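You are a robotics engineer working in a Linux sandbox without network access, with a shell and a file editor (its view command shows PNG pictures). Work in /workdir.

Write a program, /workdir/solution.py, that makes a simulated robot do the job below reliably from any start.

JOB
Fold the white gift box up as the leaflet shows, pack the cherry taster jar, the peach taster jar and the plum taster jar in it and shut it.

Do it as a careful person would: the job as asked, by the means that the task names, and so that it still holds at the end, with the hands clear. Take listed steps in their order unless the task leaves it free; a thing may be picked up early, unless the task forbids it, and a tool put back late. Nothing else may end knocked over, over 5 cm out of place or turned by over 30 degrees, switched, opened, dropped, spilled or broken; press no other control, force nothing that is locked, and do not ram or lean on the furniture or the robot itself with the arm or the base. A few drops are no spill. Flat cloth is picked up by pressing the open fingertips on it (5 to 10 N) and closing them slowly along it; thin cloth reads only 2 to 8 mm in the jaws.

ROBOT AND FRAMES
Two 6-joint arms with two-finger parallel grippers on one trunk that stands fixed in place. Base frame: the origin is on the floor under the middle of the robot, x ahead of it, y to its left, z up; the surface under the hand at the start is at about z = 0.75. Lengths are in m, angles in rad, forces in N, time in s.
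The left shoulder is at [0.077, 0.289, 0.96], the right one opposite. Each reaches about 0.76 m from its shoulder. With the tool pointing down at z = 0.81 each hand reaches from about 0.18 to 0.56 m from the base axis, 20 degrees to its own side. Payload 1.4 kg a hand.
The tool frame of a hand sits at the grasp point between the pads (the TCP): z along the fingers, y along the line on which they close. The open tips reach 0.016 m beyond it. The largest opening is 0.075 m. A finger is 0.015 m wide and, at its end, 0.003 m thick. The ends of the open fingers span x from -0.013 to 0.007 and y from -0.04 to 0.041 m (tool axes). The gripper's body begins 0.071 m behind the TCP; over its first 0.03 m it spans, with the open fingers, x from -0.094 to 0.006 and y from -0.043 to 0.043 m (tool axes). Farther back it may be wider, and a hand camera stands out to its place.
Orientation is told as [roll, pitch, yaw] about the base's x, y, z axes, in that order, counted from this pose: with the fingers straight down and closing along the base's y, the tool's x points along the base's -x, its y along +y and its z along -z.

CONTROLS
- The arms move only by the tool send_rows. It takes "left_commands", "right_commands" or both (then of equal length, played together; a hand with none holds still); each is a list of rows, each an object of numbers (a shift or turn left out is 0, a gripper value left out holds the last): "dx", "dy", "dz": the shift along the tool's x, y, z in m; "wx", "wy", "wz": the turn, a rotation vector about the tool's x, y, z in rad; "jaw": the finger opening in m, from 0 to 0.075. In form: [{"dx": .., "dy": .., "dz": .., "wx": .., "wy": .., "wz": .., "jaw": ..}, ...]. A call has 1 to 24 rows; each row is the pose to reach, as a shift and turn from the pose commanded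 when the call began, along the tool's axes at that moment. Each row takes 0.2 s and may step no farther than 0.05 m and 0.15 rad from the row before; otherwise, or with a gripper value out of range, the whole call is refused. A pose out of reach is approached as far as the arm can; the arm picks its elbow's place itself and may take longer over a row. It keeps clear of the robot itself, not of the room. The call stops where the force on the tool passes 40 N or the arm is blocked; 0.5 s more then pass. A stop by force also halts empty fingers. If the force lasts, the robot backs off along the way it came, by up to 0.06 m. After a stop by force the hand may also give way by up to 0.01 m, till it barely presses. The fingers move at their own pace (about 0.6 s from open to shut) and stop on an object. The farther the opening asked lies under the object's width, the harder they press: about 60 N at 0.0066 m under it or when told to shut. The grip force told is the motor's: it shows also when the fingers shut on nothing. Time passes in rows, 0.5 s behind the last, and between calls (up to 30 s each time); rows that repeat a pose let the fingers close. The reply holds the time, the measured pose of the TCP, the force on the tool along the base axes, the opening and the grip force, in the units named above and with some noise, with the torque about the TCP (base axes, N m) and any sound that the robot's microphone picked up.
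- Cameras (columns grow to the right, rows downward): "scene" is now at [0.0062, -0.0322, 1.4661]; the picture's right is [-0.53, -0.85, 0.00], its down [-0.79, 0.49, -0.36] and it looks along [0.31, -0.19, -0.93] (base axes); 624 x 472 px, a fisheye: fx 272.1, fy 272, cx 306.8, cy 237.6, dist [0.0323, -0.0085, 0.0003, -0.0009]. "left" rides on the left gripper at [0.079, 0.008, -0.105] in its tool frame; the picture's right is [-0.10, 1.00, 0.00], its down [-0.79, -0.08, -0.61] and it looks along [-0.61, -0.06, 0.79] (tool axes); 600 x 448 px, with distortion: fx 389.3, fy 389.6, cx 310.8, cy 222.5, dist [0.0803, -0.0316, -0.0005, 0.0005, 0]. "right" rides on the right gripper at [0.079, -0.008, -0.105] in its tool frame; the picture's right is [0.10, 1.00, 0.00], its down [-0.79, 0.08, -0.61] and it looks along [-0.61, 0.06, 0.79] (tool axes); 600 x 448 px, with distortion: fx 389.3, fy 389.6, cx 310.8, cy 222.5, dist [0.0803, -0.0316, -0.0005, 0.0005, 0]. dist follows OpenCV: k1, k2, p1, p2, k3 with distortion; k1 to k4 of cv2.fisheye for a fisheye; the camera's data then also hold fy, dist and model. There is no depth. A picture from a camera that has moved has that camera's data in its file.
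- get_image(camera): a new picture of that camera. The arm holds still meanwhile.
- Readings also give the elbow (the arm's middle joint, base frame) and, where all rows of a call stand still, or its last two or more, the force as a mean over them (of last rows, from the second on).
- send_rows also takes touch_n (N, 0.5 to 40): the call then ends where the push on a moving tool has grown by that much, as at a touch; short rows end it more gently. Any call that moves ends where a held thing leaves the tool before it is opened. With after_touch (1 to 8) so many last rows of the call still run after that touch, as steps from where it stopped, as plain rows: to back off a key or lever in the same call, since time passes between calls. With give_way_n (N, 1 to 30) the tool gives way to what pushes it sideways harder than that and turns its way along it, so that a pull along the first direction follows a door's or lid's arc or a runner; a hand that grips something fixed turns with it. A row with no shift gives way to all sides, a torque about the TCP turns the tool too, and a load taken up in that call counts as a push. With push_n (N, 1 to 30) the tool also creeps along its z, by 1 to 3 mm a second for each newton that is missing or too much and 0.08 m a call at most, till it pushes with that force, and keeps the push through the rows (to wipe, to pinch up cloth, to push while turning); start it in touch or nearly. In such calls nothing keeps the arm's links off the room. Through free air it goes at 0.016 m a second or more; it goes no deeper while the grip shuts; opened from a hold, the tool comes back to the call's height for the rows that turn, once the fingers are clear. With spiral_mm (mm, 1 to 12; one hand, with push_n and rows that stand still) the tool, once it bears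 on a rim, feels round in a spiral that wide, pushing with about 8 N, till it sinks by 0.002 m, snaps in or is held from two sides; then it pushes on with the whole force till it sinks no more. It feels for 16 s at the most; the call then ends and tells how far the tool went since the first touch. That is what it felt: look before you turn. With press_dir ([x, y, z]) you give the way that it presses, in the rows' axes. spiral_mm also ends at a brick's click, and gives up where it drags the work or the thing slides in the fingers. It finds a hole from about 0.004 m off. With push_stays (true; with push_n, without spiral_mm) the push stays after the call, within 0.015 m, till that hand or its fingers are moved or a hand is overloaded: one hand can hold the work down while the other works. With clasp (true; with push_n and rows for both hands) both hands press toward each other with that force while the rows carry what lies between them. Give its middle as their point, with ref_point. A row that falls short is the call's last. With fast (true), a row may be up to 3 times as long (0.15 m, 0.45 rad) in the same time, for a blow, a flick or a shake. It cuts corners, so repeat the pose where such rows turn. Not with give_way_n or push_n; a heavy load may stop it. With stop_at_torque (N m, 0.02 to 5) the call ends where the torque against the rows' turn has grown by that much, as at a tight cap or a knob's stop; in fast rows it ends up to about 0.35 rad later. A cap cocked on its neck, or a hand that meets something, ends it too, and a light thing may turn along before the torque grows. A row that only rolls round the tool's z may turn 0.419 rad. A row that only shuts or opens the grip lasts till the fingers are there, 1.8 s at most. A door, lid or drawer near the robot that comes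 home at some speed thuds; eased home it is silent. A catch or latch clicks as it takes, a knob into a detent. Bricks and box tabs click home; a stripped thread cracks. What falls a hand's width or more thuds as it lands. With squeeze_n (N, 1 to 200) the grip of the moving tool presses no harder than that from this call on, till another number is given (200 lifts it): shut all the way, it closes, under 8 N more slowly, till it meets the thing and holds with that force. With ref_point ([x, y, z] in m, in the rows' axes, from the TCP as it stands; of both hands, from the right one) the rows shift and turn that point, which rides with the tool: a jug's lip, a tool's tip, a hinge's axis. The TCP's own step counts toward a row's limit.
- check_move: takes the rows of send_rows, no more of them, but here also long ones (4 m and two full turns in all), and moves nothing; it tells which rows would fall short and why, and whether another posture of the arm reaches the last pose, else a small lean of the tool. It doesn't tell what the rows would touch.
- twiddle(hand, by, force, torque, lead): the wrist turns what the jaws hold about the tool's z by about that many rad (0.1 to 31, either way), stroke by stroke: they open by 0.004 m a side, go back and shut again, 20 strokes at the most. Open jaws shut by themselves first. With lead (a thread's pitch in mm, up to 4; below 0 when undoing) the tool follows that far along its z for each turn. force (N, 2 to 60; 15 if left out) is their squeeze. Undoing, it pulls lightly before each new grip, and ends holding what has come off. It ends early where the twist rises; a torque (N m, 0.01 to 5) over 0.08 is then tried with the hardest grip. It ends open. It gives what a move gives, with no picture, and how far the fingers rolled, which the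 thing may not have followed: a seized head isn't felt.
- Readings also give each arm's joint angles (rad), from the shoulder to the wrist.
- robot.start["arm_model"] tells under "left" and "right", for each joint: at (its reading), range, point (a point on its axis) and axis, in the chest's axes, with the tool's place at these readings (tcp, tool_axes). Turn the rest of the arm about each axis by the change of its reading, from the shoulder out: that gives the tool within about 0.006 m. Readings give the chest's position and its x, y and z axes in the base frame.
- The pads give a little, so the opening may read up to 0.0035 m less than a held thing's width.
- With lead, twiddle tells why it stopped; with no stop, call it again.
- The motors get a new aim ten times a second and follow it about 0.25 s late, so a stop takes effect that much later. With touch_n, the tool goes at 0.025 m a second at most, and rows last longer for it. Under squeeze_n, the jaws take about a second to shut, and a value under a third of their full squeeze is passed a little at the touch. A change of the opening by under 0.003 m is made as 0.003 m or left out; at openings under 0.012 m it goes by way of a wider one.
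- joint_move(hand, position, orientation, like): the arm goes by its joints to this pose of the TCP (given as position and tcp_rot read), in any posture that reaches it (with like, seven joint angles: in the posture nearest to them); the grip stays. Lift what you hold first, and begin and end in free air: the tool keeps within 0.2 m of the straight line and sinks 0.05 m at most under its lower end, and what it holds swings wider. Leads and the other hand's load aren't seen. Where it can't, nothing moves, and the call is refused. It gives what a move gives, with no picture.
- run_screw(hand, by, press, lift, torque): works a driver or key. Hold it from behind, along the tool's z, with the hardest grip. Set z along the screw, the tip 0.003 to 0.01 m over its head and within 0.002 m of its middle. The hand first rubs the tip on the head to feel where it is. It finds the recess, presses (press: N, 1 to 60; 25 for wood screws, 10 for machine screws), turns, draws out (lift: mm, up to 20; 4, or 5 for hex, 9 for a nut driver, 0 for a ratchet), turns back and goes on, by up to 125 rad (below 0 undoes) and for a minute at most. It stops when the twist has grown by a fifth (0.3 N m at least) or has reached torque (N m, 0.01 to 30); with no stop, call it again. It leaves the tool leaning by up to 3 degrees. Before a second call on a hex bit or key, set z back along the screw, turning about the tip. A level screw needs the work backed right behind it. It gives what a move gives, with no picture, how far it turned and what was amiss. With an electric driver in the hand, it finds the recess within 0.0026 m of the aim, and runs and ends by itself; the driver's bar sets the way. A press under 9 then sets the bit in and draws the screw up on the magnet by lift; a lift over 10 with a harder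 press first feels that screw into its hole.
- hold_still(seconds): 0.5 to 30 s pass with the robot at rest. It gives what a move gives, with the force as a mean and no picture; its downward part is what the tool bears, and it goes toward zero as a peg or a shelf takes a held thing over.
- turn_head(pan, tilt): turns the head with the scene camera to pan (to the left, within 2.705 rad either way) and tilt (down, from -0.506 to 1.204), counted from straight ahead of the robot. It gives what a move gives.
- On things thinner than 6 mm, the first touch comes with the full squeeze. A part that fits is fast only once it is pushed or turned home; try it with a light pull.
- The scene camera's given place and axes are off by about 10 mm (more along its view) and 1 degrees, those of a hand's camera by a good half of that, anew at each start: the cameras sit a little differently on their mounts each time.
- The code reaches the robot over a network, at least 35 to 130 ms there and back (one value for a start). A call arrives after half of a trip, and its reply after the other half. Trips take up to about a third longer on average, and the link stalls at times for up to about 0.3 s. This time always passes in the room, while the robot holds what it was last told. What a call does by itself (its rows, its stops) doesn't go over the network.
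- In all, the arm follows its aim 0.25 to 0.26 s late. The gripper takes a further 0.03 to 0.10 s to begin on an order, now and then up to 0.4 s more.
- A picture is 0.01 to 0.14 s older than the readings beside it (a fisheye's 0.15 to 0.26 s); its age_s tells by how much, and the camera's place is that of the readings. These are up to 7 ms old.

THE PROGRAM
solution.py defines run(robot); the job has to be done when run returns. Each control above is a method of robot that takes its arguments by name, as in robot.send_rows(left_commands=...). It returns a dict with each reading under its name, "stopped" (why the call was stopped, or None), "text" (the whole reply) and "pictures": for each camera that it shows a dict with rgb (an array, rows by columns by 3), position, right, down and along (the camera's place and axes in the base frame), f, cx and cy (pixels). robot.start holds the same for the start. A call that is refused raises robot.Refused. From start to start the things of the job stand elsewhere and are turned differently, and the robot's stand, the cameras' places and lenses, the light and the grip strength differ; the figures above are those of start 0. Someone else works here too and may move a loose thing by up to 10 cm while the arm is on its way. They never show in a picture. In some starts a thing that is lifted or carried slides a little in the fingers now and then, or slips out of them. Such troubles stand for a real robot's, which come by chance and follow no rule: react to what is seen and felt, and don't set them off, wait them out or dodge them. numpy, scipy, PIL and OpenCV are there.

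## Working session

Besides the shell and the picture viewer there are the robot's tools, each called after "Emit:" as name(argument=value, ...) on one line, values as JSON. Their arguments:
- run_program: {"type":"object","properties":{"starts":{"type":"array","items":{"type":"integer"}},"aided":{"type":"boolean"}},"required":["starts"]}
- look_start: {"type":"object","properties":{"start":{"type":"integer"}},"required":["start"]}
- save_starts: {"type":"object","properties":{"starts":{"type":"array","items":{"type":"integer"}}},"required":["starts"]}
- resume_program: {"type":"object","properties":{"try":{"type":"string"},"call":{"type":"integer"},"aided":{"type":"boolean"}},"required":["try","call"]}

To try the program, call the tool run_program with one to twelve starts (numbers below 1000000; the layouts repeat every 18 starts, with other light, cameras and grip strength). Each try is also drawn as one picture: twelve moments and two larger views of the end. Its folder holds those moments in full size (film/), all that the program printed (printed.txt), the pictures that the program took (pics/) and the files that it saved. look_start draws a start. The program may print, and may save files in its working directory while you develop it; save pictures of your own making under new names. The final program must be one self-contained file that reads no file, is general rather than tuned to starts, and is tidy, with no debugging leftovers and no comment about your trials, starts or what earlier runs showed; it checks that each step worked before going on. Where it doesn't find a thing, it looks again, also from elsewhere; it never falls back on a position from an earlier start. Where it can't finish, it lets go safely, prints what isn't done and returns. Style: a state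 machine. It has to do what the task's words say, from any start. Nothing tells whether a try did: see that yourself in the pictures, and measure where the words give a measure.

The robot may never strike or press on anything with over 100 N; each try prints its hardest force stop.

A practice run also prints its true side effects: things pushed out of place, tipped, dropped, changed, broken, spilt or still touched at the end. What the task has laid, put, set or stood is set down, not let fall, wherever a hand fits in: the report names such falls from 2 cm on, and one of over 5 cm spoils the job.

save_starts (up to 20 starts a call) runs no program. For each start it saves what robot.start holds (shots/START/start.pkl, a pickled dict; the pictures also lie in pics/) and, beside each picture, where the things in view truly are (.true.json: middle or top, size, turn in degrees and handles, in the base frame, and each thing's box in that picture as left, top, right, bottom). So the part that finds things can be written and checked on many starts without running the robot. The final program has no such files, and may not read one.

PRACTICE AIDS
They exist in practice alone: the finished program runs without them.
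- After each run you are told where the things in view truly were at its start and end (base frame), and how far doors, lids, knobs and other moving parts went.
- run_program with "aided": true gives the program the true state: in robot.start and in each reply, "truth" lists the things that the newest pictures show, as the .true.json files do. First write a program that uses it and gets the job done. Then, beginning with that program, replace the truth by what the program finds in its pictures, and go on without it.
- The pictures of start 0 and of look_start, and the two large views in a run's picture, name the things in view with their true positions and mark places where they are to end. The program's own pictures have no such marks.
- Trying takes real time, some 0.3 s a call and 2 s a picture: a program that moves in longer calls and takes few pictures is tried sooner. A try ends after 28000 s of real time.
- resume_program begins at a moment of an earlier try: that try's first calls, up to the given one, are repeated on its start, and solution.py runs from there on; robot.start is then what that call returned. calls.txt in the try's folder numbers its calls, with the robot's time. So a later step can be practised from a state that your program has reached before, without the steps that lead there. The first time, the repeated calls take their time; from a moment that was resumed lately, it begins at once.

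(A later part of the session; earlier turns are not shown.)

View /workdir/runs/066_start2/film.png

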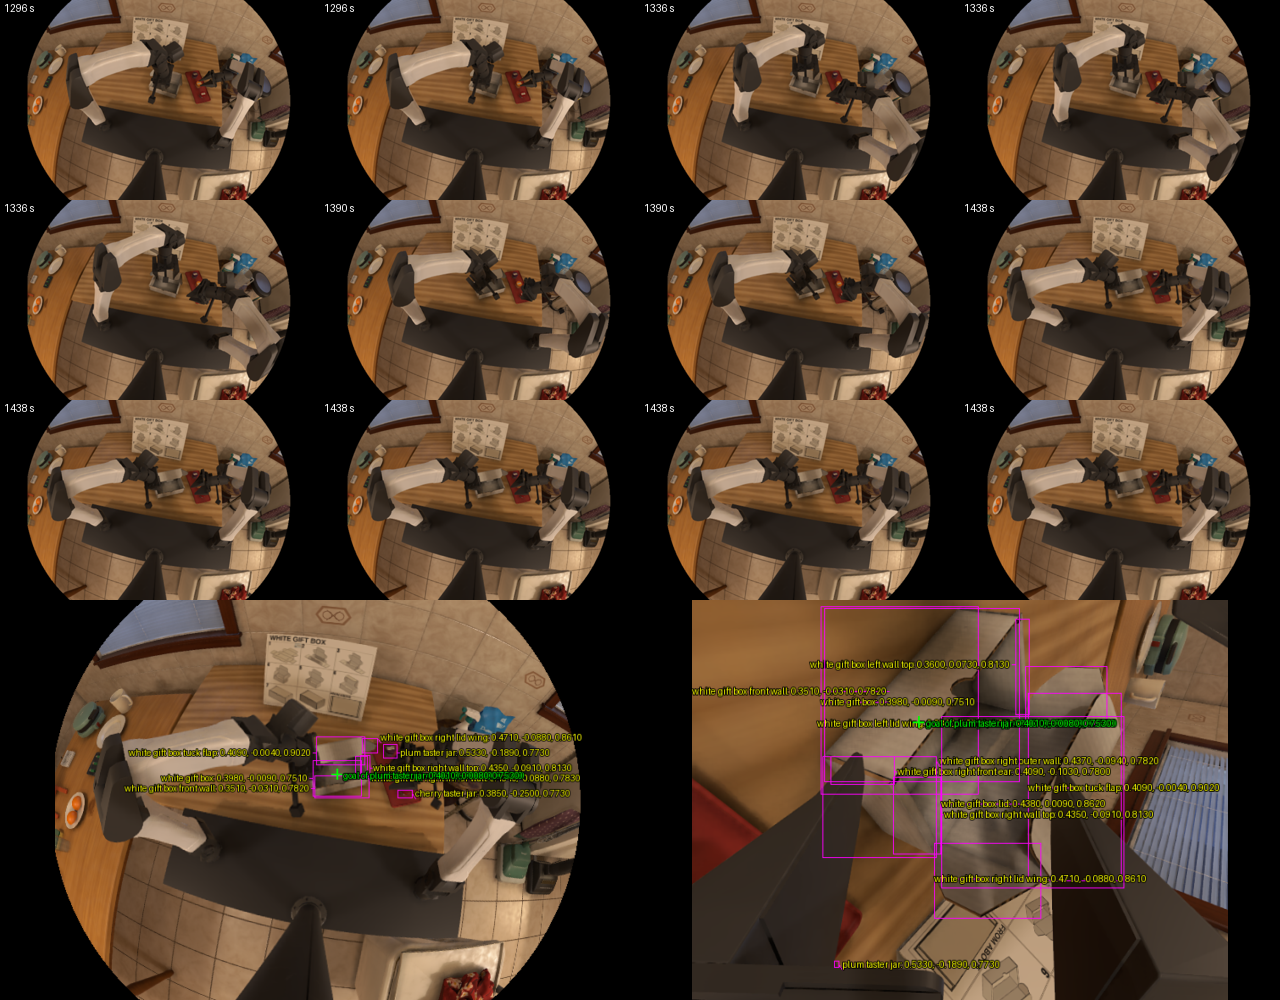

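```bash
cd /workdir; cat src/motions.py src/jobs.py
```

```text
# ---------------------------------------------------------------- motions of one hand at the box

LEAN, ROLL = (-1.0, 1.0), (-4.0, 4.0)
TURN = [LEAN, LEAN, ROLL]
HOVER = 7 * MM
READY, HOLD, WORK, LEAVE = 0, 10, 20, 30
WINGS = ("wing", 1), ("wing", -1)


def raised(T, height):
    return shifted(T, height * EZ)


class Motion:
    """A family of ways for a hand: the bounds of its numbers and, for given numbers, its keys, flaws and rooms."""

    def flaws(self, *numbers):
        return []

    def rooms(self, *numbers):
        return []

    def strain(self, *all_keys):
        return []


def inside(names, x, y):
    """How far, in millimetres, a place on the flat blank lies within one of some panels."""
    return -np.min([PANELS[INDEX[name]].beyond(np.array([x, y]) * MM) for name in names], 0) / MM


class Press(Motion):
    """The shut fingertips push a panel down: a lying one on the table, or one whose outer face is up on what bears it."""

    def __init__(self, box, panel, xs, ys, force, lying=True):
        self.now, self.box, self.panel, self.force = box.local(), box.flat(panel if lying else "floor"), panel, force
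        self.height, self.narrow = (7 if lying else -4), panel[0] == "top"
        self.bounds = [xs, ys] + TURN

    def keys(self, x, y, *turned):
        R = tool_turn(*turned)
        T = placed(R, self.box.spot(self.panel, x, y, self.height))
        touch = raised(placed(R, self.now.spot(self.panel, x, y, self.height)), MM)
        above = backed(touch, 35 * MM)
        return [Key(HOLD, above, 0, self.now), Key(HOLD, touch, 0, self.now, rest=2 * self.narrow),
                Key(HOLD + 1, T, 0, self.box, self.force, speed=0.06, rest=2), Key(LEAVE, T, 0, None), Key(LEAVE, above, 0, None)]

    def flaws(self, x, y, lean_x, lean_y, roll):
        return [1.5 * lean_x, 1.5 * lean_y] + [5 * lean_x, 3 * lean_y, 4 * np.sin(roll)] * self.narrow

    def strain(self, held, work=()):
        """How the other hand's push tends to spin the box about this hold."""
        return [np.cross(apply(key.T, TIP) - apply(held[2].T, TIP), key.force)[..., 2] / (12 * MM * norm(self.force)) for key in work]


class Drag(Motion):
    """One of two hands that press lightly on the lying card and slide it over the table."""

    def __init__(self, box, stops):
        self.now, self.box, self.stops = box.local(), box.flat(), stops
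        self.lying = [p.name for p, corners in zip(PANELS, self.box.corners()) if corners[:, 2].max() < CARD]
        self.bounds = [(-0.21, 0.21), (-0.1, 0.25)] + TURN * 2

    def keys(self, x, y, *turned):
        start, end = np.array(turned[:3]), np.array(turned[3:])
        tips = [rotate(stop, vec(x, y, HOVER)) + stop[:3, 3] for stop in self.stops]
        poses = [placed(tool_turn(*start + t * (end - start)), tip) for t, tip in zip(np.linspace(0, 1, len(tips)), tips)]
        boxes = [self.box.at(stop) for stop in self.stops]
        keys = [Key(READY, backed(poses[0], 50 * MM), 0, self.now), Key(HOLD, poses[0], 0, boxes[0], -8 * EZ, speed=0.06, rest=1)]
        for T, box, way in zip(poses[1:], boxes[1:], np.diff(tips, axis=0)):
            keys.append(Key(WORK, T, 0, box, 2 * way / (norm(way)[..., None] + 5 * MM) - 8 * EZ, speed=0.07))
        return keys + [Key(WORK, T, 0, box, -5 * EZ, rest=1), Key(LEAVE, T, 0, box), Key(LEAVE, backed(T, 50 * MM), 0, box)]

    def flaws(self, x, y, *turned):
        return [turned[i] for i in (0, 1, 3, 4)] + [0.5 * (turned[2] - turned[5])]

    def rooms(self, x, y, *turned):
        return [inside(self.lying, x / MM, y / MM) / 9]

    def strain(self, one, other):
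        return [np.minimum(norm(apply(one[1].T, TIP) - apply(other[1].T, TIP)) - 0.21, 0) / 0.03]


class Pry(Motion):
    """A finger's pad pushes against the front wall's cut edge and lifts it by friction, turning the floor about the back crease."""
    JAW, LEAN = 40 * MM, 9 * DEG

    def __init__(self, box, push):
        self.states, self.push = [box.folded({"back": a}).flat("back") for a in (0, 10, 21, 32, 44)], push
        self.bounds = [(-78, 78), (0.02, 0.25), (-1, 1)]

    def keys(self, x, heel, flip):
        R, pad = tool_turn(heel * np.sign(flip), self.LEAN, np.pi * (flip < 0)), vec(0, -np.sign(flip) * self.JAW / 2, TIP[2])
        at = lambda box, beyond: placed(R, box.spot("front", x, -112.4 - beyond, 0) + HOVER * EZ, pad)
        flat, last, touched = self.states[0], self.states[-1], ("front",)
        outside, edge = at(flat, 12), at(flat, 0)
        keys = [Key(WORK, raised(outside, 30 * MM), self.JAW, flat), Key(WORK, outside, self.JAW, flat, -4.5 * EZ, speed=0.06, rest=1),
                Key(WORK, edge, self.JAW, flat, [0, 5, -6], touched, speed=0.04),
                Key(WORK, edge, self.JAW, flat, [0, self.push, -5], touched, speed=0.04)]
        keys += [Key(WORK, at(box, 0), self.JAW, box, rotate(box.T, [0, self.push, -0.5]), touched, speed=0.04) for box in self.states[1:]]
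        return keys + [Key(WORK, at(last, 12), self.JAW, last, speed=0.08)]

    def flaws(self, x, heel, flip):
        return [5 * (heel - 0.1)]

    def rooms(self, x, heel, flip):
        return [(abs(x) - 14) / 7]


class Sweep(Motion):
    """The shut fingertips push on a panel's outer face and turn it about its crease."""

    def __init__(self, box, crease, start, end, angle, press=1.0, touched=(), early=False):
        self.now, self.box, self.crease, self.press = box.local(), box.flat(), crease, press
        self.early, self.touched = early, (crease,) + touched
        first = max(box[crease] + 5, 25)
        self.states = [self.box.folded({crease: a}) for a in np.linspace(first, angle, int((angle - first) / 36) + 2)]
        self.bounds = start + TURN + end + TURN

    def keys(self, *numbers):
        k = INDEX[self.crease]
        start, end = np.array(numbers[:5]), np.array(numbers[5:])
        keys = self.entry(*start)
        for box, t in zip(self.states, np.linspace(0, 1, len(self.states))):
            x, y, *turned = np.r_[start[:2] + t * t * (end - start)[:2], start[2:] + t * (end - start)[2:]]
            R, normal, out = tool_turn(*turned), box.frames[k, :3, 2], rotate(box.frames[k], PANELS[k].out)
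            wedge = np.clip(-R[..., 2] @ normal, 0, 0.7)[..., None]
            push = PANELS[k].moment / ((vec(x, y, 0) * MM - PANELS[k].pivot) @ PANELS[k].out)[..., None]
            T = placed(R, box.spot(self.crease, x, y, -4))
            stage = HOLD + 1 if self.early and t == 0 else WORK
            keys.append(Key(stage, T, 0, box, push * (normal - wedge * out) * (1 if t else 0.6), self.touched, speed=0.08))
        return keys + [Key(WORK, T, 0, box, normal * push * self.press, self.touched, rest=5, dwell=12 * (self.press > 1)),
                       Key(WORK, backed(T, 20 * MM), 0, box, touched=self.touched), Key(WORK, backed(T, 75 * MM), 0, box)]

    def entry(self, x, y, *turned):
        """The way behind the panel, along the fingers."""
        box, stage = (self.now, READY) if self.early else (self.box, WORK)
        R = tool_turn(*turned)
        inside = box.spot(self.crease, x, y, -18)
        inside[..., 2] = np.maximum(inside[..., 2], HOVER)
        T = placed(R, inside)
        return [Key(stage, backed(T, 50 * MM), 0, box), Key(stage, backed(T, 20 * MM), 0, box, speed=0.08), Key(stage, T, 0, box, speed=0.08)]

    def flaws(self, *numbers):
        return [0.5 * (a - b) for a, b in zip(numbers[2:5], numbers[7:])]

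    def rooms(self, *numbers):
        start, end = np.array(numbers[:2]), np.array(numbers[5:7])
        notch = [(x * np.sign(start[0]) - 14) / 8 for x in (start[0], end[0])] * (self.crease == "front")
        return notch + [inside(self.touched, *start + t * (end - start)) / 4 + 1 * (t > 0) for t in np.linspace(0, 1, 5)]


class Stroke(Motion):
    """The shut fingertips lead an ear round, low down and near its end, where its wall yields least."""
    LEVER = 40

    def __init__(self, box, ear, angle):
        self.box, self.ear = box.flat(), ear
        self.states = [self.box.folded({ear: a}) for a in np.linspace(box[ear] + 5, angle, int((angle - box[ear]) / 28) + 2)]
        self.bounds = [(11, 24)] + TURN * 2

    def keys(self, height, *turned):
        k, start, end = INDEX[self.ear], np.array(turned[:3]), np.array(turned[3:])
        x, y = self.ear[1] * (89.6 + self.LEVER), np.sign(PANELS[k].outline[0, 1]) * (51.5 + height)
        at = lambda box, t, gap: placed(tool_turn(*start + t * (end - start)), box.spot(self.ear, x, y, -gap))
        T, touch = at(self.box, 0, 17), dict(touched=(self.ear,), depth=12 * MM, speed=0.07)
        keys = [Key(WORK, backed(T, 60 * MM), 0, self.box), Key(WORK, backed(T, 25 * MM), 0, self.box, **touch), Key(WORK, T, 0, self.box, **touch)]
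        for box, t in zip(self.states, np.linspace(0, 1, len(self.states))):
            T, push = at(box, t, 6), box.frames[k, :3, 2] * PANELS[k].moment / (self.LEVER * MM)
            keys.append(Key(WORK, T, 0, box, push * min(0.4 + 3 * t, 1), **touch))
        away = at(box, 1, 10)
        return keys + [Key(WORK, T, 0, box, push, rest=2, **touch), Key(WORK, away, 0, box, **touch), Key(WORK, raised(away, 30 * MM), 0, box, **touch),
                       Key(WORK, raised(away, 65 * MM), 0, box)]

    def flaws(self, height, *turned):
        return [(height - 14) / 8] + [0.4 * (a - b) for a, b in zip(turned[:3], turned[3:])]


class Pinch(Motion):
    """The fingers take a panel by its faces and lead it through some states of the box.

    Each stop is a state, a force, the point where that acts (None: at the fingers) and how long to stay.
    """
    OPEN, REACH = 26 * MM, 85 * MM

    def __init__(self, box, panels, xs, ys, ways, stops, holds=False):
        self.now, self.panels, self.stops, self.holds = box.local(), panels, stops, holds
        self.bounds = [xs, ys, ways, (-1, 1)]

    def keys(self, x, y, way, flip):
        along, across = vec(np.cos(way), np.sin(way), 0), vec(0, 0, np.sign(flip))
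        grip = pose(np.stack([np.cross(across, along), across, along], -1), vec(x, y, 1.5) * MM)
        at = lambda box: box.frames[INDEX[self.panels[0]]] @ grip
        held = dict(touched=self.panels, depth=self.REACH)
        T, stage = at(self.now), HOLD if self.holds else WORK
        keys = [Key(stage, backed(T, 65 * MM), self.OPEN, self.now), Key(stage, T, self.OPEN, self.now, speed=0.08, rest=1),
                Key(stage, T, 0, self.now, **held, rest=5, squeeze_n=40)]
        for box, force, point, dwell in self.stops:
            T = at(box)
            torque = np.zeros(3) if point is None else np.cross(point - apply(T, TIP), force)
            keys.append(Key(stage, T, 0, box, force, **held, torque=torque, speed=0.12, dwell=dwell))
        keys += [Key(LEAVE, T, 0, None, **held, speed=0.12)] * self.holds
        return keys + [Key(LEAVE, T, self.OPEN, None, rest=2), Key(LEAVE, backed(T, 65 * MM), self.OPEN, None)]

    def flaws(self, x, y, way, flip):
        return [0.5 * (way - np.mean(self.bounds[2]))]

    def rooms(self, x, y, way, flip):
        return [inside(self.panels, x + d * np.cos(way), y + d * np.sin(way)) / 5 for d in (-8, 12)] + [(abs(x) - 14) / 7] * ("front" in self.panels)


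class Roll(Motion):
    """One finger raises a side flap and rolls it over; the other comes down outside it, and the two work its tab into the slot."""
    # Outer wall, wall top and inner wall; the opening; the push along the flap's normal and downward.
    WAY = [((60, 10, 10), 14 * MM, 2.0, 0), ((88, 13, 13), 45 * MM, 2.2, 0), ((90, 30, 22), WIDE, 4.0, 0), ((90, 48, 32), WIDE, 3.5, 1),
           ((90, 60, 45), WIDE, 0, 4.5), ((90, 68, 52), 46 * MM, 0, 4.5), ((90, 80, 65), 30 * MM, 0, 4)]

    def __init__(self, box, side):
        self.box, self.side = box.flat(), side
        self.flap = [(name, side) for name in ("outer", "top", "inner")]
        self.ears = {(name, side): 90 for name in ("front ear", "back ear")}
        self.touch = dict(touched=self.flap + list(self.ears), speed=0.06, persist=3)
        self.deep = dict(self.touch, depth=85 * MM)
        self.curl = sum(box[name] for name in self.flap)
        self.states = [self.state(step[0]) for step in self.WAY]
        self.pushed, self.jammed, self.shut = map(self.state, [(78, 50, 60), (90, 95, 63), (90, 80, 100)])
        self.bounds = [(-25, 25), (-0.2, 0.7), (-0.9, 0.9), (-0.8, 0.8), (-1, 1)]

    def state(self, angles):
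        return self.box.folded({**dict(zip(self.flap, angles)), **self.ears})

    def keys(self, y, lean, first, last, flip):
        s = self.side
        turned = lambda lean, t: turn(vec(0, s * lean, 0)) @ tool_turn(0, first + t * (last - first), np.sign(flip) * np.pi / 2)
        pad = lambda jaw: vec(0, s * np.sign(flip) * jaw / 2, TIP[2])

        def on_flap(box, jaw, t, gap):
            angle = max(sum(box[name] for name in self.flap), 105) * DEG
            along, normal = vec(s * np.cos(angle), 0, np.sin(angle)), vec(-s * np.sin(angle), 0, np.cos(angle))
            tip = box.spot(self.flap[2], s * 221, y, 0) - 19 * MM * along - gap * MM * normal
            return placed(turned(lean * (1 - t), t), tip, pad(jaw)), normal

        def behind_wall(box, lean, gap):
            return placed(turned(lean, 1), box.spot(self.flap[0], s * 148, y, -gap), -pad(62 * MM) + 2 * TIP)

        T, keys, begin = placed(turned(0, 1), vec(s * 90, y, 13) * MM), [], len(self.WAY)
        if self.curl < 85:
            jaw, begin = self.WAY[0][1], 0
            start = on_flap(self.box, jaw, 0, 22)[0]
            keys = [Key(WORK, raised(start, 45 * MM), jaw, self.box), Key(WORK, start, jaw, self.box),
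                    Key(WORK, on_flap(self.box, jaw, 0, 5)[0], jaw, self.box, **self.touch)]
        elif self.curl < 245:
            start, begin = behind_wall(self.box, 0.65, 9), 5
            keys = [Key(WORK, backed(start, 50 * MM), 62 * MM, self.box), Key(WORK, start, 62 * MM, self.box, **self.touch),
                    Key(WORK, behind_wall(self.pushed, 0.35, 0), 62 * MM, self.pushed, -2 * s * EX, **self.touch)]
        for i, (box, (_, jaw, push, down)) in list(enumerate(zip(self.states, self.WAY)))[begin:]:
            pushed, normal = on_flap(box, jaw, min(i / 4, 1), 3 * (i < 4))
            keys.append(Key(WORK, pushed, jaw, box, push * normal - down * EZ, **(self.touch if i < 4 else self.deep)))
        clear = Key(WORK, backed(T, 85 * MM), 24 * MM, self.shut)
        if keys:
            keys.append(Key(WORK, shifted(T, -s * 9 * MM * EX), 30 * MM, self.jammed, -6 * EZ, **self.deep, rest=3))
        return (keys or [clear, Key(WORK, T, 24 * MM, self.shut, **self.deep)]) + self.clinch(T) + [clear]

    def clinch(self, T):
        """Squeeze the tab over its slot, hold it there lightly so that it can sink, and rub the inner wall down."""
        key = lambda T, jaw, down, rest, **more: Key(WORK, T, jaw * MM, self.shut, -down * EZ, **self.deep, rest=rest, **more)
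        tilted, couple = placed(turn(-self.side * 3 * DEG * EY) @ T[..., :3, :3], apply(T, TIP)), -self.side * 0.3 * EY
        high = raised(T, 8 * MM)
        rub = [key(high, 20, 0, 1), key(high, 9, 0, 5), key(T, 9, 8, 2)]
        return [key(T, 0, 1, 9, squeeze_n=30), key(raised(tilted, 6 * MM), 13, 0, 4, torque=couple),
                key(tilted, 13, 3.5, 3, torque=couple)] + 3 * rub + [key(T, 24, 0, 1)]

    def flaws(self, y, lean, first, last, flip):
        return [y / 15, lean, first - last, last]


class Ferry(Motion):
    """The fingers take a standing jar from its sides and stand it on the box's floor; either half may be left out."""
    HOLD_AT = 27 * MM

    def __init__(self, box, source, target, lean=(-0.8, 0.8)):
        self.box, self.source, self.target = box.flat(), source, target
        self.bounds = [lean, ROLL, ROLL]

    def keys(self, lean, first, last):
        def grasp(foot, roll):
            return placed(turn(vec(0, 0, roll)) @ tool_turn(lean, 0, 0), foot + self.HOLD_AT * EZ, 3 * MM * EZ)

        keys, held = [], 2 * JAR_RADIUS
        if self.source is not None:
            T = grasp(self.source, first)
            keys += [Key(WORK, raised(T, 50 * MM), WIDE, self.box), Key(WORK, T, WIDE, self.box, speed=0.08, rest=2),
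                     Key(WORK, T, 0, self.box, gap=held, rest=6, squeeze_n=35), Key(WORK, raised(T, 50 * MM), 0, self.box, gap=held, speed=0.08)]
            for key in keys:
                key.fixed = True
        if self.target is not None:
            T = grasp(self.target, last)
            keys += [Key(WORK, raised(T, 80 * MM), 0, self.box, gap=held), Key(WORK, raised(T, 14 * MM), 0, self.box, gap=held, speed=0.08),
                     Key(WORK, T, 0, self.box, -2.5 * EZ, gap=held, speed=0.03, rest=2), Key(WORK, T, held + 10 * MM, self.box, speed=0.03, rest=3),
                     Key(WORK, raised(T, 70 * MM), held + 10 * MM, self.box, speed=0.08)]
        return keys

    def flaws(self, lean, first, last):
        return [2 * lean]


class Crimp(Motion):
    """One finger pushes a half-folded flap of the lid over, the other passes behind the lid, and the two squeeze the crease.

    Held like that, the box can be slid through some seats.
    """
    # The flap's angle to the push; the lid's lean under a push from above; the finger's lever; the spare opening; the push.
    WAY = [(85, 13, 36, 35, 4), (113, 16, 35, 18, 4.3), (130, 16, 32, 0, 4.3), (150, 12, 30, -1, 3), (172, 7, 30, 0, 1.5)]

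    def __init__(self, box, flap, stops=()):
        self.box, self.flap, self.stops = box.flat(), flap, stops
        self.panel, self.side = PANELS[INDEX[flap]], flap != "tuck" and flap[1]
        self.way = self.WAY[int(box[flap] > 75):]
        self.push = vec(-0.85 * self.side, 0, -0.25) if self.side else -EZ
        place, lean = ((160, 178), sorted((-0.5 * self.side, -1.5 * self.side))) if self.side else ((-50, 50), (-0.7, 0.7))
        self.bounds = [place, lean, (-0.4, 0.4), (-0.3, 0.3), (-1, 1)]

    def state(self, angle, lean):
        return self.box.folded({self.flap: angle} if self.side else {"lid": lean, "tuck": angle - lean})

    def keys(self, place, lean_x, lean_y, roll, flip):
        R = tool_turn(lean_x, lean_y, roll) @ turn(vec(0, 0, np.pi * (flip < 0)))

        def at(box, lever, jaw, gap):
            x, y, _ = np.moveaxis(self.panel.pivot / MM + lever * self.panel.out + np.multiply.outer(place, abs(self.panel.axis)), -1, 0)
            return placed(R, box.spot(self.flap, x, y, -gap), vec(0, -np.sign(flip) * jaw / 2, TIP[2]))

        touch = dict(touched=("lid", self.flap), depth=60 * MM, speed=0.06, squeeze_n=20, persist=3)
        T = at(self.box, 36, WIDE, 7)
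        keys = [Key(WORK, backed(T, 45 * MM), WIDE, self.box), Key(WORK, T, WIDE, self.box, **touch)]
        for angle, lean, lever, spare, push in self.way:
            box = self.state(angle, lean)
            jaw = (lever * np.sin(box[self.flap] * DEG) + 3.5 + spare) * MM
            T = at(box, lever, jaw, 1)
            keys.append(Key(WORK, T, jaw, box, push * self.push, **touch, rest=3 * (angle > 90), dwell=8 * (angle > 160)))
        keys += [Key(WORK, stop @ T, 7 * MM, box.at(stop), -EZ, **touch) for stop in self.stops]
        box = self.state(95, 6).at(keys[-1].box.T)
        T = box.T @ backed(shifted(T, -24 * MM * EY), 12 * MM)
        return keys + [Key(WORK, T, WIDE, box, **touch, rest=2), Key(WORK, backed(T, 55 * MM), WIDE, box)]

    def flaws(self, place, lean_x, lean_y, roll, flip):
        return [(place - np.mean(self.bounds[0])) / np.ptp(self.bounds[0]) * 2, 3 * (lean_x + self.side), 4 * lean_y, 6 * roll]


class Shut(Motion):
    """The fingers straddle the ridge of lid and tuck, lead the tuck in behind the front wall, and one of them pushes the lid down."""
    # Lid and tuck; the push toward the front and downward.
    WAY = [(12, 112, 1.5, 2), (28, 120, 1.5, 2.5), (45, 122, 1, 3.5), (58, 122, 0.5, 4), (67, 120, 0, 4.5)]

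    def __init__(self, box):
        self.box = box.flat()
        self.way = [step for step in self.WAY[:2] if step[0] > box["lid"]] + self.WAY[2:]
        self.bounds = [(-45, 45), (16, 45), (16, 45), (-0.9, 0.9), (-0.9, 0.9), (-1, 1)]

    def keys(self, x, first, last, first_lean, last_lean, flip):
        def at(box, t, gap, spread=None, upright=0.0):
            behind = box.spot("lid", x, 211.4 - first - t * (last - first), -gap)
            across = box.spot("tuck", x, 211.4 + 26, -gap) - behind
            jaw = norm(across) if spread is None else spread + 0 * x
            slope = np.arctan2(-across[..., 2], -across[..., 1]) * (1 - upright)
            R = turn(vec(slope, 0, 0)) @ tool_turn(first_lean + t * (last_lean - first_lean), 0, 0) @ turn(vec(0, 0, np.pi * (flip < 0)))
            return placed(R, behind, vec(0, np.sign(flip) * jaw / 2, TIP[2])), np.minimum(jaw, WIDE)

        def state(lid, tuck):
            wings = {("wing", s): max(self.box["wing", s], min(45 + lid, 88)) for s in (1, -1)}
            return self.box.folded({"lid": lid, "tuck": tuck, **wings})

        touch = dict(touched=("lid", "tuck"), depth=45 * MM, speed=0.06, squeeze_n=20, persist=3)
        T, jaw = at(self.box, 0, 6)
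        keys = [Key(WORK, backed(T, 45 * MM), jaw, self.box), Key(WORK, T, jaw, self.box, **touch)]
        for i, (lid, tuck, ahead, down) in enumerate(self.way, 1):
            box = state(lid, max(tuck, self.box["tuck"]))
            keys.append(Key(WORK, *at(box, i / len(self.way), 1), box, vec(0, -ahead, -down), **touch))
        for lid, tuck, down, upright, rest in ((72, 100, 5, 0.4, 0), (90, 90, 9, 0.6, 0), (90, 90, 18, 0.6, 5)):
            box = state(lid, tuck)
            T, jaw = at(box, 1, 2, 66 * MM, upright)
            keys.append(Key(WORK, T, jaw, box, -down * EZ, **touch, rest=rest))
        return keys + [Key(WORK, raised(T, 4 * MM), jaw, box, **touch), Key(WORK, raised(T, 60 * MM), jaw, box)]

    def flaws(self, x, first, last, first_lean, last_lean, flip):
        return [x / 30, (first - 28) / 12, (last - 28) / 8, first_lean, 2 * last_lean, first_lean - last_lean]


LID_PARTS = ("lid", "tuck") + WINGS
ALONG_WALL = (-80, 80)


def pry_job(box):
    return Press(box, "back", ALONG_WALL, (60, 100), vec(0, -3, -21)), Pry(box, 10.5)


def raise_front_job(box):
    return (Press(box, "floor", ALONG_WALL, (-25, 10), vec(0, -2, -21)),
            Sweep(box, "front", [ALONG_WALL, (-105, -98)], [ALONG_WALL, (-102, -98)], 70, early=True))


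def raise_back_job(box):
    return (Press(box, "floor", ALONG_WALL, (-30, 20), -20 * EZ),
            Sweep(box, "back", [(-100, 100), (170, 258)], [(-75, 75), (140, 250)], 110, touched=LID_PARTS))


def crease_back_job(box):
    stops = []
    for back, lid, along, down in ((80, 2, 0.7, 3), (105, 2, 1.3, 5), (130, 2, 0.8, 7.5), (153, -3, 0.3, 10), (125, 0, 0.5, 3), (90, 2, 0, 1)):
        state = box.flat().folded({"back": back, "lid": lid})
        stops.append((state, vec(0, -along, -down), state.spot("lid", 0, 126, 0), 12 * (down == 10)))
    return (Pinch(box, LID_PARTS, (-110, 110), (180, 210), (-np.pi, 0), stops),)


def crease_front_job(box):
    return (Press(box, "floor", ALONG_WALL, (15, 45), vec(0, -3.5, -21)),
            Sweep(box, "front", [ALONG_WALL, (-105, -98)], [ALONG_WALL, (-99, -94)], 168, 2.2))


def ear_job(box, wall, side):
    return Press(box, "floor", ALONG_WALL, (-35, 35), -20 * EZ), Stroke(box, (wall + " ear", side), 160)


def pinch_front(box, states, downs, xs=(-72, 72)):
    stops = [(state, -down * EZ, None, 0) for state, down in zip(states, downs)]
    return (Pinch(box, ("front",), xs, (-92, -80), (0.6, np.pi - 0.6), stops),)


def carry_jobs(box, stops):
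    """The ways to take the box through some seats: a stiff one is slid, a limp one lifted."""
    flat = box.flat()
    if min(box["outer", 1], box["outer", -1]) > 80:
        return [(Crimp(box, "tuck", stops),) if box["tuck"] > 40 else pinch_front(box, [flat.at(stop) for stop in stops], [0.5] * len(stops))]
    states = [flat.at(raised(stop, 28 * MM)) for stop in stops]
    if box["front"] < 60:
        states = [(state, 0 * EZ, None, 0) for state in states] + [(flat.at(stops[-1]), -EZ, None, 0)]
        return [(Pinch(box, LID_PARTS, (-110, 110), (150, 250), (-np.pi, 0), states),)]
    states += [flat.at(stops[-1]).folded({"front": a}) for a in (90, 86)]
    return [pinch_front(box, states, [0] * len(stops) + [1.5, 1.5])]


def tilt_job(box, side):
    outer = ("outer", side)
    angles = list(np.linspace(box[outer], 62, 4)[1:]) + [30]
    states = [box.folded({outer: a, "front": 86}).flat(outer) for a in angles] + [box.folded({outer: 30, "front": a}).flat() for a in (90, 86)]
    return pinch_front(box, states, [3.5, 4, 4.5, 1, 1, 1], sorted((side * 25, side * 72)))


def roll_job(box, side):
    held = lambda back, lid: box.flat().folded({"back": back, "lid": lid})
    stops = [(held(88, 8), vec(0, -0.5, -2), None, 0), (held(90, -3), vec(0, -2.2, -14), None, 0)]
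    return Pinch(box, LID_PARTS, sorted((-side * 80, side * 10)), (135, 197), (-np.pi, 0), stops, holds=True), Roll(held(90, -8), side)


def press_side(box, side, force):
    return Press(box, ("top", side), (side * 158.5,) * 2, (-30, 30), -force * EZ, lying=False)


def seat_job(box, side):
    return (press_side(box, side, 22),)


def wing_job(box, side):
    wing, flat = ("wing", side), box.flat()
    stops = [(flat.folded({wing: a}), -1.5 * EZ, None, 10 * (a > 110)) for a in (40, 80, 115, 70) if a > min(box[wing], 65)]
    ways = sorted((-np.pi / 2, -np.pi / 2 - side * 1.9))
    return press_side(box, -side, 12), Pinch(box, (wing,), sorted((side * 102, side * 122)), (150, 185), ways, stops)


def tuck_job(box, most=72):
    stops = []
    for lid, tuck in ((13, 20), (16, 45), (16, most), (7, 0.6 * most)):
        state = box.flat().folded({"lid": lid, "tuck": tuck})
        stops += [(state, -3 * (lid > 10) * EZ, None, 10 * (tuck == most))] * int(tuck > min(box["tuck"], 40))
    return (Pinch(box, ("tuck",), (-68, 68), (228, 254), (-np.pi, 0), stops),)


def crimp_tuck_job(box):
    return (Crimp(box, "tuck"),)


def crimp_wing_job(box, side):
    return press_side(box, -side, 19), Crimp(box, ("wing", side))


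def shut_job(box):
    return (Shut(box),)
```

```bash
cd /workdir; cat src/plan.py src/rig.py src/step.py
```

```text
# ---------------------------------------------------------------- room to move

# Balls (x, z or x, y, z, then radius) that fill a finger and the rest of a hand, in the tool frame.
FINGER = np.array([(-3.5, 13.5, 2), (3.5, 13.5, 2), (-10, 6, 2.5), (3.5, 6, 2.5), (-17, -3, 3), (-7, -3, 3), (3, -3, 3),
                   (-26, -13, 4), (-12, -13, 4), (2, -13, 4), (-37, -24, 6), (-18, -24, 6), (0, -24, 6),
                   (-55, -38, 8), (-37, -38, 8), (-19, -38, 8), (-2, -38, 8),
                   (-88, -54, 12), (-67, -52, 12), (-45, -54, 12), (-23, -54, 12), (-2, -54, 12)]) * MM
BODY = np.array([(x, y, -76, 19) for x in (-80, -44, -8) for y in (-28, 0, 28)]
                + [(-44, 0, -110, 33), (-44, 0, -150, 34), (0, 0, -122, 9), (22, 0, -122, 9), (44, 0, -122, 9),
                   (84, 0, -112, 27)]) * MM
HAND = np.vstack([np.c_[FINGER[:, 0], s * FINGER[:, 2], FINGER[:, 1:]] for s in (1, -1)] + [BODY])
OPENING = np.outer(np.repeat([0.5, -0.5, 0], [len(FINGER), len(FINGER), len(BODY)]), EY)
RADII = np.r_[HAND[:, 3], np.array([37, 40] + [42] * 10 + [45]) * MM].astype(np.float32)
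DEPTH = np.r_[TIP[2] - HAND[:, 2], [0.2] * 4]
OUTER = len(DEPTH)
NEED = np.clip(2 * MM + 0.08 * DEPTH, 2 * MM, 14 * MM).astype(np.float32)
COARSE = np.flatnonzero((RADII > 7 * MM) | (RADII < 2.2 * MM))


def balls(arm, q, jaw, base=None):
    """The centres of the balls that fill an arm, from its fingertips back to its foot."""
    T, P, axes = arm.chain.forward(q)
    foot, shoulder, elbow, wrist, bend = np.moveaxis(P, -2, 0)[:5]
    back, steps = np.cross(unit(wrist - elbow), axes[..., 2, :]), np.linspace(0, 1, 5)
    links = [2 * bend - apply(T, arm.chain.wrist), bend] + [wrist + t * (elbow - wrist + back * 50 * MM) for t in steps]
    links += [elbow + t * (shoulder - elbow) for t in steps] + [foot]
    hand = apply(T, HAND[:, :3] + np.asarray(jaw)[..., None, None] * OPENING)
    centres = np.concatenate([hand, np.stack(links, -2)], -2).astype(np.float32)
    return apply((arm.base() if base is None else base).astype(np.float32), centres)


def both_balls(arm, q, jaw, give=0):
    """An arm's balls as they truly lie and as the robot is told; both must keep clear of the other arm's."""
    return np.array([balls(arm, q, jaw), balls(arm, q - arm.bend(q) + give, jaw, np.eye(4))])


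def standing(arm):
    return both_balls(arm, arm.q[None], arm.gap, arm.chain.inverse(arm.aim)[0] - arm.chain.inverse(arm.reading)[0])


class Slab:
    """An obstacle: an upright block, or with a radius a round thing."""

    def __init__(self, x, y, yaw, length, width, top, radius=0.0):
        self.seat, self.half, self.top, self.radius = on_table(x, y, yaw), np.array([length, width]) / 2, top, radius
        self.back = inv(self.seat).astype(np.float32)

    def distance(self, pts):
        """How far points (3 by n) are from the block."""
        d = self.back[:3, :3] @ pts + self.back[:3, 3:]
        outside = lambda d: np.sqrt((np.maximum(d, 0) ** 2).sum(0)) + np.minimum(d.max(0), 0)
        return outside(np.array([outside(abs(d[:2]) - self.half[:, None].astype(np.float32)) - self.radius, d[2] - self.top]))


ROBOT_BODY = [Slab(0, 0, 0, 0.32, 0.84, 0.15), Slab(0, 0, 0, 0.12, 0.12, 0.8)]


def columns(pts):
    return np.ascontiguousarray(pts.reshape(-1, 3).T, np.float32)


def gap_among(pts, obstacles):
    flat = columns(pts)
    return np.min([slab.distance(flat) for slab in obstacles] + [np.ones_like(flat[0])], 0).reshape(pts.shape[:-1])


# A room is a clearance in units of its need: 1 is the least that is comfortable.

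def room_at(centres, box, seat, touched=(), depth=0):
    """The outer balls' room at the box; the fingers' ends may touch some panels."""
    local = apply(inv(seat).astype(np.float32), centres[:, :OUTER])
    gap = box.distance(columns(local), touched, np.tile(DEPTH < depth, len(local)))
    return (gap.reshape(-1, OUTER) - RADII[:OUTER]) / NEED


def room_around(centres, things):
    """The outer balls' room at things on the table and, true or told, at the robot's body."""
    outer = centres[..., :OUTER, :]
    gap = np.minimum(gap_among(outer[0], things), gap_among(outer, ROBOT_BODY).min(0))
    return (gap - RADII[:OUTER]) / (NEED + 6 * MM)


def room_between(a, b):
    """The room of one arm's coarse balls from the other arm."""
    a, b, radii = a[..., COARSE, :], b[..., COARSE, :], RADII[COARSE]
    squares = -2 * a @ np.swapaxes(b, -1, -2)
    squares += (a * a).sum(-1)[..., None] + 1e-6
    squares += (b * b).sum(-1)[..., None, :]
    gaps = np.sqrt(squares, out=squares)
    gaps -= radii[:, None]
    return (gaps.min(-2).min(0) - radii) / (14 * MM)


def free_room(arm, q, jaw, other, box, things):
    """The rooms of an arm's postures among all that stands still."""
    centres = both_balls(arm, q, jaw)
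    near = np.minimum(room_at(centres[0], box.local(), box.seat()), room_around(centres, things))
    return np.c_[near, room_between(standing(other), centres)]


def lack(room):
    """Shortfalls for rooms: a mild one below 1.6 and a steep one below 0.8."""
    return np.concatenate([1.6 - room, 4 * (0.8 - room)], -1)


def cost_of(shortfalls):
    return (np.maximum(shortfalls, 0) ** 2).sum(-1)


def newton_step(value, slope, damping, least, most):
    """The bounded, damped step that does most for linearised shortfalls."""
    near = value > -0.3 * abs(slope).sum(1)
    value, slope = value[near], slope[near]
    step, held = np.zeros(len(least)), np.zeros(len(least), bool)
    for share in (1, 0.6, 0.6, 0.6, 0.5, 0.5):
        active = value + slope @ step > 0
        pull = slope[active].T @ (value + slope @ step)[active] + damping * step
        held = ((step <= least) & (pull > 0)) | ((step >= most) & (pull < 0))
        step = np.clip(step - share * np.linalg.solve(slope[active].T @ slope[active] + np.diag(damping + 1e9 * held), pull), least, most)
    return step


def descend(shortfalls, x, lo, hi, rounds):
    """Lower the cost from each row of x; every round goes on with only so many of the best."""
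    span = hi - lo
    probes = np.vstack([np.zeros(len(span)), np.diag(span)[span > 0] * 1e-3])
    tries = [dict(cost=np.inf, next=row, damping=1.0) for row in x]
    for count in rounds:
        tries = sorted(tries, key=lambda t: t["cost"])[:count]
        values = shortfalls(np.vstack([t["next"] + probes for t in tries])).reshape(len(tries), len(probes), -1)
        for t, value in zip(tries, values):
            cost = cost_of(value[0])
            t["damping"] *= 0.5 if cost < t["cost"] else 5
            if cost < t["cost"]:
                t.update(cost=cost, x=t["next"], value=value[0], slope=(value[1:] - value[0]).T / 1e-3)
            least, most = ((bound - t["x"])[span > 0] / span[span > 0] for bound in (lo, hi))
            step = newton_step(t["value"], t["slope"], t["damping"] * (20 * t["cost"] + 5), least, most)
            t["next"] = t["x"] + step @ probes[1:] / 1e-3
    best = min(tries, key=lambda t: t["cost"])
    return best["x"], best["cost"]


def route(arm, goal, jaw, other, box, things):
    """Joint angles that lead an arm through free air to a goal, or None."""
    start, t = arm.q, np.linspace(0, 1, 9)[1:, None]

    def judge(vias):
        stops = np.concatenate([np.tile(start, (len(vias), 1, 1)), vias.reshape(-1, 2, 6), np.tile(goal, (len(vias), 1, 1))], 1)
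        legs = np.diff(stops, axis=1)
        q = stops[:, :-1, None] + t * legs[:, :, None]
        room = free_room(arm, q.reshape(-1, 6), jaw, other, box, things).reshape(len(vias), -1)
        length = (legs * [2, 2, 2, 1, 1, 0.7]).reshape(len(vias), -1)
        return np.c_[2 * lack(room), 0.3 * (4 - room), length, -length], room.min(1)

    lo, hi = np.tile(arm.chain.lo + 0.15, 2), np.tile(arm.chain.hi - 0.15, 2)
    least = min(0.4, free_room(arm, np.array([start, goal]), jaw, other, box, things).min() - 0.3)
    vias = straight = np.r_[(2 * start + goal) / 3, (start + 2 * goal) / 3]
    for spread, enough in ((0.3, 3), (0.7, least), (1.2, least)):
        if judge(vias[None])[1][0] > enough:
            break
        tries = np.clip(straight + spread * RANDOM.normal(size=(40, 12)), lo, hi)
        tries = tries[np.argsort(cost_of(judge(tries)[0]))]
        vias = descend(lambda x: judge(x)[0], tries, lo, hi, [2] * 2 + [1] * 5)[0]
    return np.vstack([vias.reshape(2, 6), goal]) if judge(vias[None])[1][0] > least else None


def tool_turn(lean_x, lean_y, roll):
    """A tool rolled about the vertical, its fingers then swung toward x and y by these angles."""
    return turn(vec(lean_y, -lean_x, 0)) @ turn(vec(0, 0, roll)) @ DOWN


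def placed(R, p, point=TIP):
    """The tool pose that has a point of the tool at p."""
    return pose(R, p - rotate(R, point))


def backed(T, distance):
    return shifted(T, -np.asarray(distance)[..., None] * T[..., :3, 2])


GAZE = unit([-0.42, 0, 0.91])


def viewpoints(arm, target, distance, count):
    """Random reachable postures whose camera has the target in the clear part of its picture."""
    R = tool_turn(*RANDOM.uniform(-1.1, 1.1, (2, count)), RANDOM.uniform(-np.pi, np.pi, count))
    q, leeway = arm.solve(placed(R, target, arm.mount[:3, 3] + GAZE * RANDOM.uniform(*distance, (count, 1))))
    return q[leeway > 0.15]


# ---------------------------------------------------------------- the robot

class Rig:
    """Moves the arms along paths of true joint angles, and takes pictures."""

    def __init__(self, robot):
        self.robot = robot
        self.arms = [Arm(robot.start, side) for side in ("left", "right")]
        self.scene_error = np.zeros(6)
        self.reply, self.clicks = robot.start, 0

    def other(self, arm):
        return self.arms[arm is self.arms[0]]

    def take(self, reply):
        self.reply = reply
        self.clicks += "click" in reply["text"]
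        for arm in self.arms:
            arm.read(reply)
        return reply

    def rows(self, ways, speed):
        """For each arm the aims of its joints and its opening in every row, along straight lines between given ones."""
        ways = {arm: np.vstack([arm.aims, way]) for arm, way in ways.items()}
        stops = np.arange(len(next(iter(ways.values()))))
        along = lambda way, t: np.stack([np.interp(t, stops, k) for k in way.T], -1)
        t, steps = np.linspace(0, stops[-1], 16 * stops[-1] + 1), []
        for arm, way in ways.items():
            fine = along(way, t)
            T = arm.chain.forward(fine[:, :6])[0]
            steps += [norm(np.diff(T[:, :3, 3], axis=0)) / (0.2 * speed),
                      norm(rotvec(T[1:, :3, :3] @ np.swapaxes(T[:-1, :3, :3], 1, 2))) / min(0.13, 1.2 * speed),
                      np.abs(np.diff(fine[:, :6], axis=0)).max(1) / 0.16, np.abs(np.diff(fine[:, 6])) / 0.02]
        count = np.r_[0, np.cumsum(np.max(steps, 0) + 1e-6)]
        t = np.interp(np.linspace(0, count[-1], int(count[-1]) + 2)[1:], count, t)
        return {arm: along(way, t) for arm, way in ways.items()}

    def send(self, paths, options):
        """One call's worth of rows; gives how many were done before a stop or one that fell short, else None."""
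        commands, poses = {}, {}
        for arm, path in paths.items():
            poses[arm] = np.array([arm.aim, *arm.chain.forward(path[:24, :6])[0]])
            commands[arm.side + "_commands"] = rows = []
            for D, jaw in zip(inv(arm.aim) @ poses[arm][1:], path[:, 6]):
                rows.append(dict(zip(("dx", "dy", "dz", "wx", "wy", "wz"), map(float, np.r_[D[:3, 3], rotvec(D[:3, :3])]))))
                if abs(jaw - arm.jaw) > 4 * MM or (jaw == path[-1, 6] and jaw != arm.jaw):
                    rows[-1]["jaw"] = arm.jaw = float(np.clip(jaw, 0, WIDE))
            arm.aim = poses[arm][-1]
        reply = self.take(self.robot.send_rows(**commands, **options))
        if reply["stopped"]:
            row = re.search(r"stopped in row (\d+)", reply["text"])
            done = int(row[1]) - 1 if row else len(rows) - 1
            for arm in self.arms:
                arm.aim = arm.reading
            for arm, path in paths.items():
                arm.jaw = path[done, 6]
            return done
        short = re.search(r"out of reach.*?row (\d+).*?short by ([\d.]+) m and ([\d.]+) rad", reply["text"])
        if short:
            for arm in paths:
                last, missed = poses[arm][int(short[1]) - 1:][:2]
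                step = difference(missed, last)
                lost = (float(short[2]) + 0.1 * float(short[3])) / (norm(step[3:]) + 0.1 * norm(step[:3]) + 1e-9)
                arm.aim, arm.astray = nudged(last, max(1 - lost, 0) * step), True
            return int(short[1]) - 1

    def follow(self, ways, speed, rest=0, persist=0, **options):
        """Play aims of the joints; so many times go on although something slid out from between the fingers."""
        idle = {arm: arm.aims[None] for arm in self.arms if arm not in ways}
        paths = {arm: np.vstack([path] + [path[-1]] * rest) for arm, path in self.rows(ways, speed).items()}
        for first in range(0, len(next(iter(paths.values()))), 24):
            done = self.send({arm: path[first:] for arm, path in paths.items()}, options)
            if done is not None:
                slid = "left the tool" in str(self.reply["stopped"])
                if slid and idle:
                    self.send(self.rows(idle, speed), {})
                rest_of_way = {arm: path[first + done:] for arm, path in paths.items()}
                return bool(slid and persist) and self.follow(rest_of_way, speed, rest, persist - 1, **options)
        return True

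    def move_together(self, motions, speed=0.18, dwell=0, **options):
        """Take arms through true joint angles, leaning on the soft joints so that the fingertips exert given loads."""
        ways = {arm: np.c_[qs - arm.bend(qs) + arm.give(qs, loads), np.broadcast_to(jaws, len(qs))] for arm, (qs, jaws, loads) in motions.items()}
        done = self.follow(ways, speed, **options)
        if done and dwell:
            self.take(self.robot.hold_still(seconds=dwell))
        return done

    def settle(self, arm):
        """In free air, tell an arm its pose anew if a row has fallen short."""
        if arm.astray:
            T, angles = arm.reading, self.reply[arm.side + "_joint angles"]
            turned = Rotation.from_matrix(T[:3, :3] @ DOWN).as_euler("xyz")
            try:
                self.take(self.robot.joint_move(hand=arm.side, position=T[:3, 3].tolist(), orientation=turned.tolist(), like=list(angles)))
                arm.aim, arm.astray = T, False
            except self.robot.Refused:
                pass

    def move(self, arm, qs, jaws=None, **options):
        return self.move_together({arm: (np.atleast_2d(qs), arm.jaw if jaws is None else jaws, np.zeros(6))}, **options)

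    def sight(self, arm=None):
        """A picture from a hand's camera, or from the scene camera, with the camera's true pose."""
        name = arm.side if arm else "scene"
        self.picture = self.robot.get_image(camera=name)
        view = View(self.picture["pictures"][name])
        T = arm.camera(view.T) if arm else nudged(view.T, self.scene_error)
        return Sight(view, T, np.vstack([np.c_[balls(a, a.q, a.gap), RADII] for a in self.arms]))


# ---------------------------------------------------------------- planning a step for one or two hands

class Key:
    """A pose of a hand in the frame of the box's seat, for many candidate plans at once.

    Keys are played by stage; those of two hands in the same stage are played together.
    """

    def __init__(self, stage, T, jaw, box, force=np.zeros(3), touched=(), depth=30 * MM, torque=np.zeros(3), gap=None,
                 speed=0.1, rest=0, **options):
        self.stage, self.T, self.jaw, self.box, self.touched, self.depth = stage, T, jaw, box, touched, depth
        self.force, self.torque = (np.broadcast_to(v, T.shape[:-2] + (3,)) for v in (force, torque))
        self.gap, self.fixed = np.broadcast_to(jaw if gap is None else gap, T.shape[:-2]), False
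        self.pace = dict(speed=speed, rest=rest, **options)

    def load(self, seat):
        return np.concatenate([rotate(seat, self.force), rotate(seat, self.torque)], -1)


def moments(all_keys):
    """The keys in their order; each moment tells for the hands that move which of their keys they go to."""
    order = []
    for stage in sorted({key.stage for keys in all_keys for key in keys}):
        lists = [[(hand, i) for i, key in enumerate(keys) if key.stage == stage] for hand, keys in enumerate(all_keys)]
        order += [dict(pairs) for pairs in zip(*filter(None, lists))]
    return order


class Job:
    """What the hands do in one step, the holding hand first, and the search for the details of their motions.

    A plan is a row of numbers: those of each motion, then the x, y and yaw of the box's seat.
    """

    def __init__(self, cell, *motions):
        self.cell, self.motions = cell, motions
        self.lo, self.hi = np.array([b for m in motions for b in m.bounds], float).T
        self.cuts = np.cumsum([len(m.bounds) for m in motions])

    def keys(self, x):
        """The keys of one plan, or without repetitions those of many."""
        all_keys = [m.keys(*part) for m, part in zip(self.motions, np.split(x.T, self.cuts))]
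        if x.ndim > 1:
            all_keys = [list(dict.fromkeys(keys)) for keys in all_keys]
        for key in all_keys[-1]:
            if key.fixed:
                key.T = inv(on_table(*x.T[-3:])) @ key.T
        return all_keys

    def reach(self, arm, seats, keys):
        """An arm's joint angles at its keys, how far they give there, and the room that is left to its limits."""
        T, load = seats @ np.array([key.T for key in keys]), np.array([key.load(seats) for key in keys])
        q, leeway = arm.solve(T)
        levers = arm.levers(q)
        give = (levers * load[..., None, :]).sum(-1) / STIFFNESS
        lag, tips = norm((levers[..., :3] * give[..., None]).sum(-2)), apply(T, TIP)
        borne = np.where(tips[..., 2] < TABLE + 10 * MM, self.cell.inside_table(tips) / (8 * MM), 9)
        jumps = abs(np.diff(q, axis=0)).max(2) * np.array([[a.fixed == b.fixed] for a, b in zip(keys, keys[1:])])
        return q, give, np.vstack([leeway / 0.07, arm.leeway(q + give) / 0.07, (78 * MM - lag) / (7 * MM), borne, (1.3 - jumps) / 0.25]).T

    def rooms(self, arms, x):
        """All the room that plans leave, and what else speaks against them."""
        seats, all_keys = on_table(*x[:, -3:].T), self.keys(x)
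        rooms, centres, now, seen = [], [], {}, set()
        for arm, keys in zip(arms, all_keys):
            q, give, room = self.reach(arm, seats, keys)
            centres.append(both_balls(arm, q, np.array([key.gap for key in keys]), give))
            rooms += [room, room_around(centres[-1], self.cell.things).min(0)]
        for moment in moments(all_keys):
            for hand, i in moment.items():
                now[hand] = all_keys[hand][i], centres[hand][:, i]
            box = all_keys[hand][i].box or box
            for key, at in now.values():
                if (id(key.T), key.gap.flat[0], id(box)) not in seen:
                    rooms.append(room_at(at[0], box, seats, key.touched, key.depth))
                    seen.add((id(key.T), key.gap.flat[0], id(box)))
            if len(now) == 2:
                rooms.append(room_between(now[0][1], now[1][1]))
        flaws = self.motions[0].strain(*all_keys)
        for m, part in zip(self.motions, np.split(x.T, self.cuts)):
            flaws = flaws + m.flaws(*part)
            rooms += [np.transpose([room]) for room in m.rooms(*part)]
        return np.hstack(rooms), np.transpose(flaws)

    def shortfalls(self, arms, x):
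        rooms, flaws = self.rooms(arms, x)
        return np.c_[lack(rooms), flaws, -flaws, self.cell.seat_lack(on_table(*x[:, -3:].T))]

    def guesses(self, arms, lo, hi, count):
        """Random plans that are within easy reach: for each of some seats the best few of many draws for each hand."""
        seats = RANDOM.uniform(lo[-3:], hi[-3:], (400, 3))
        seats = seats[np.argsort(cost_of(self.cell.seat_lack(on_table(*seats.T))))[:40]]
        x = RANDOM.uniform(lo, hi, (1600, len(lo)))
        x[:, -3:] = np.repeat(seats, 40, 0)
        parts, total = [], 0
        for arm, keys, part in zip(arms, self.keys(x), np.split(x, self.cuts, 1)):
            cost = cost_of(lack(self.reach(arm, on_table(*x[:, -3:].T), keys)[2])).reshape(40, 40)
            best = (np.argsort(cost)[:, :5] + 40 * np.arange(40)[:, None]).ravel()
            parts.append(part[best])
            total = total + cost.ravel()[best]
        x = np.hstack(parts + [np.repeat(seats, 5, 0)])[np.argsort(total)[:100]]
        return x[np.argsort(cost_of(self.shortfalls(arms, x)))[:count]]

    def search(self, arms, roam, rounds, first=None):
        """A plan for these arms, with the box where it is or up to a distance away."""
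        seat = self.cell.box.seat()
        here, span = np.r_[seat[:2, 3], heading(seat)], roam * np.array([1, 1, 14])
        lo, hi = np.r_[self.lo, here - span], np.r_[self.hi, here + span]
        x = self.guesses(arms, lo, hi, rounds[0]) if first is None else [np.clip(first, lo, hi)]
        return Choice(self, arms, *descend(lambda x: self.shortfalls(arms, x), x, lo, hi, rounds))

    def best(self, roam=0.0, effort=2):
        """Search with each arm in each part; search again while the best plan is cramped; then polish it."""
        rounds = [5] * 3 + [3] * 3 + [1] * 3
        choices = [self.search(arms, roam, rounds) for arms in (self.cell.arms, self.cell.arms[::-1])]
        for _ in range(effort):
            first = min(choices, key=lambda choice: choice.cost)
            if first.room < 1:
                choices += [self.search(c.arms, roam, rounds) for c in choices[:2] if c.cost < 4 * first.cost + 50]
        first = min(choices, key=lambda choice: choice.cost)
        return self.search(first.arms, roam, [1] * 8, first.x)


class Choice:
    """A job with its details settled."""

    def __init__(self, job, arms, x, cost):
        self.job, self.arms, self.x, self.cost = job, arms, x, cost
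        self.room = job.rooms(arms, x[None])[0].min()
        self.seat, self.keys = on_table(*x[-3:]), job.keys(x)
```

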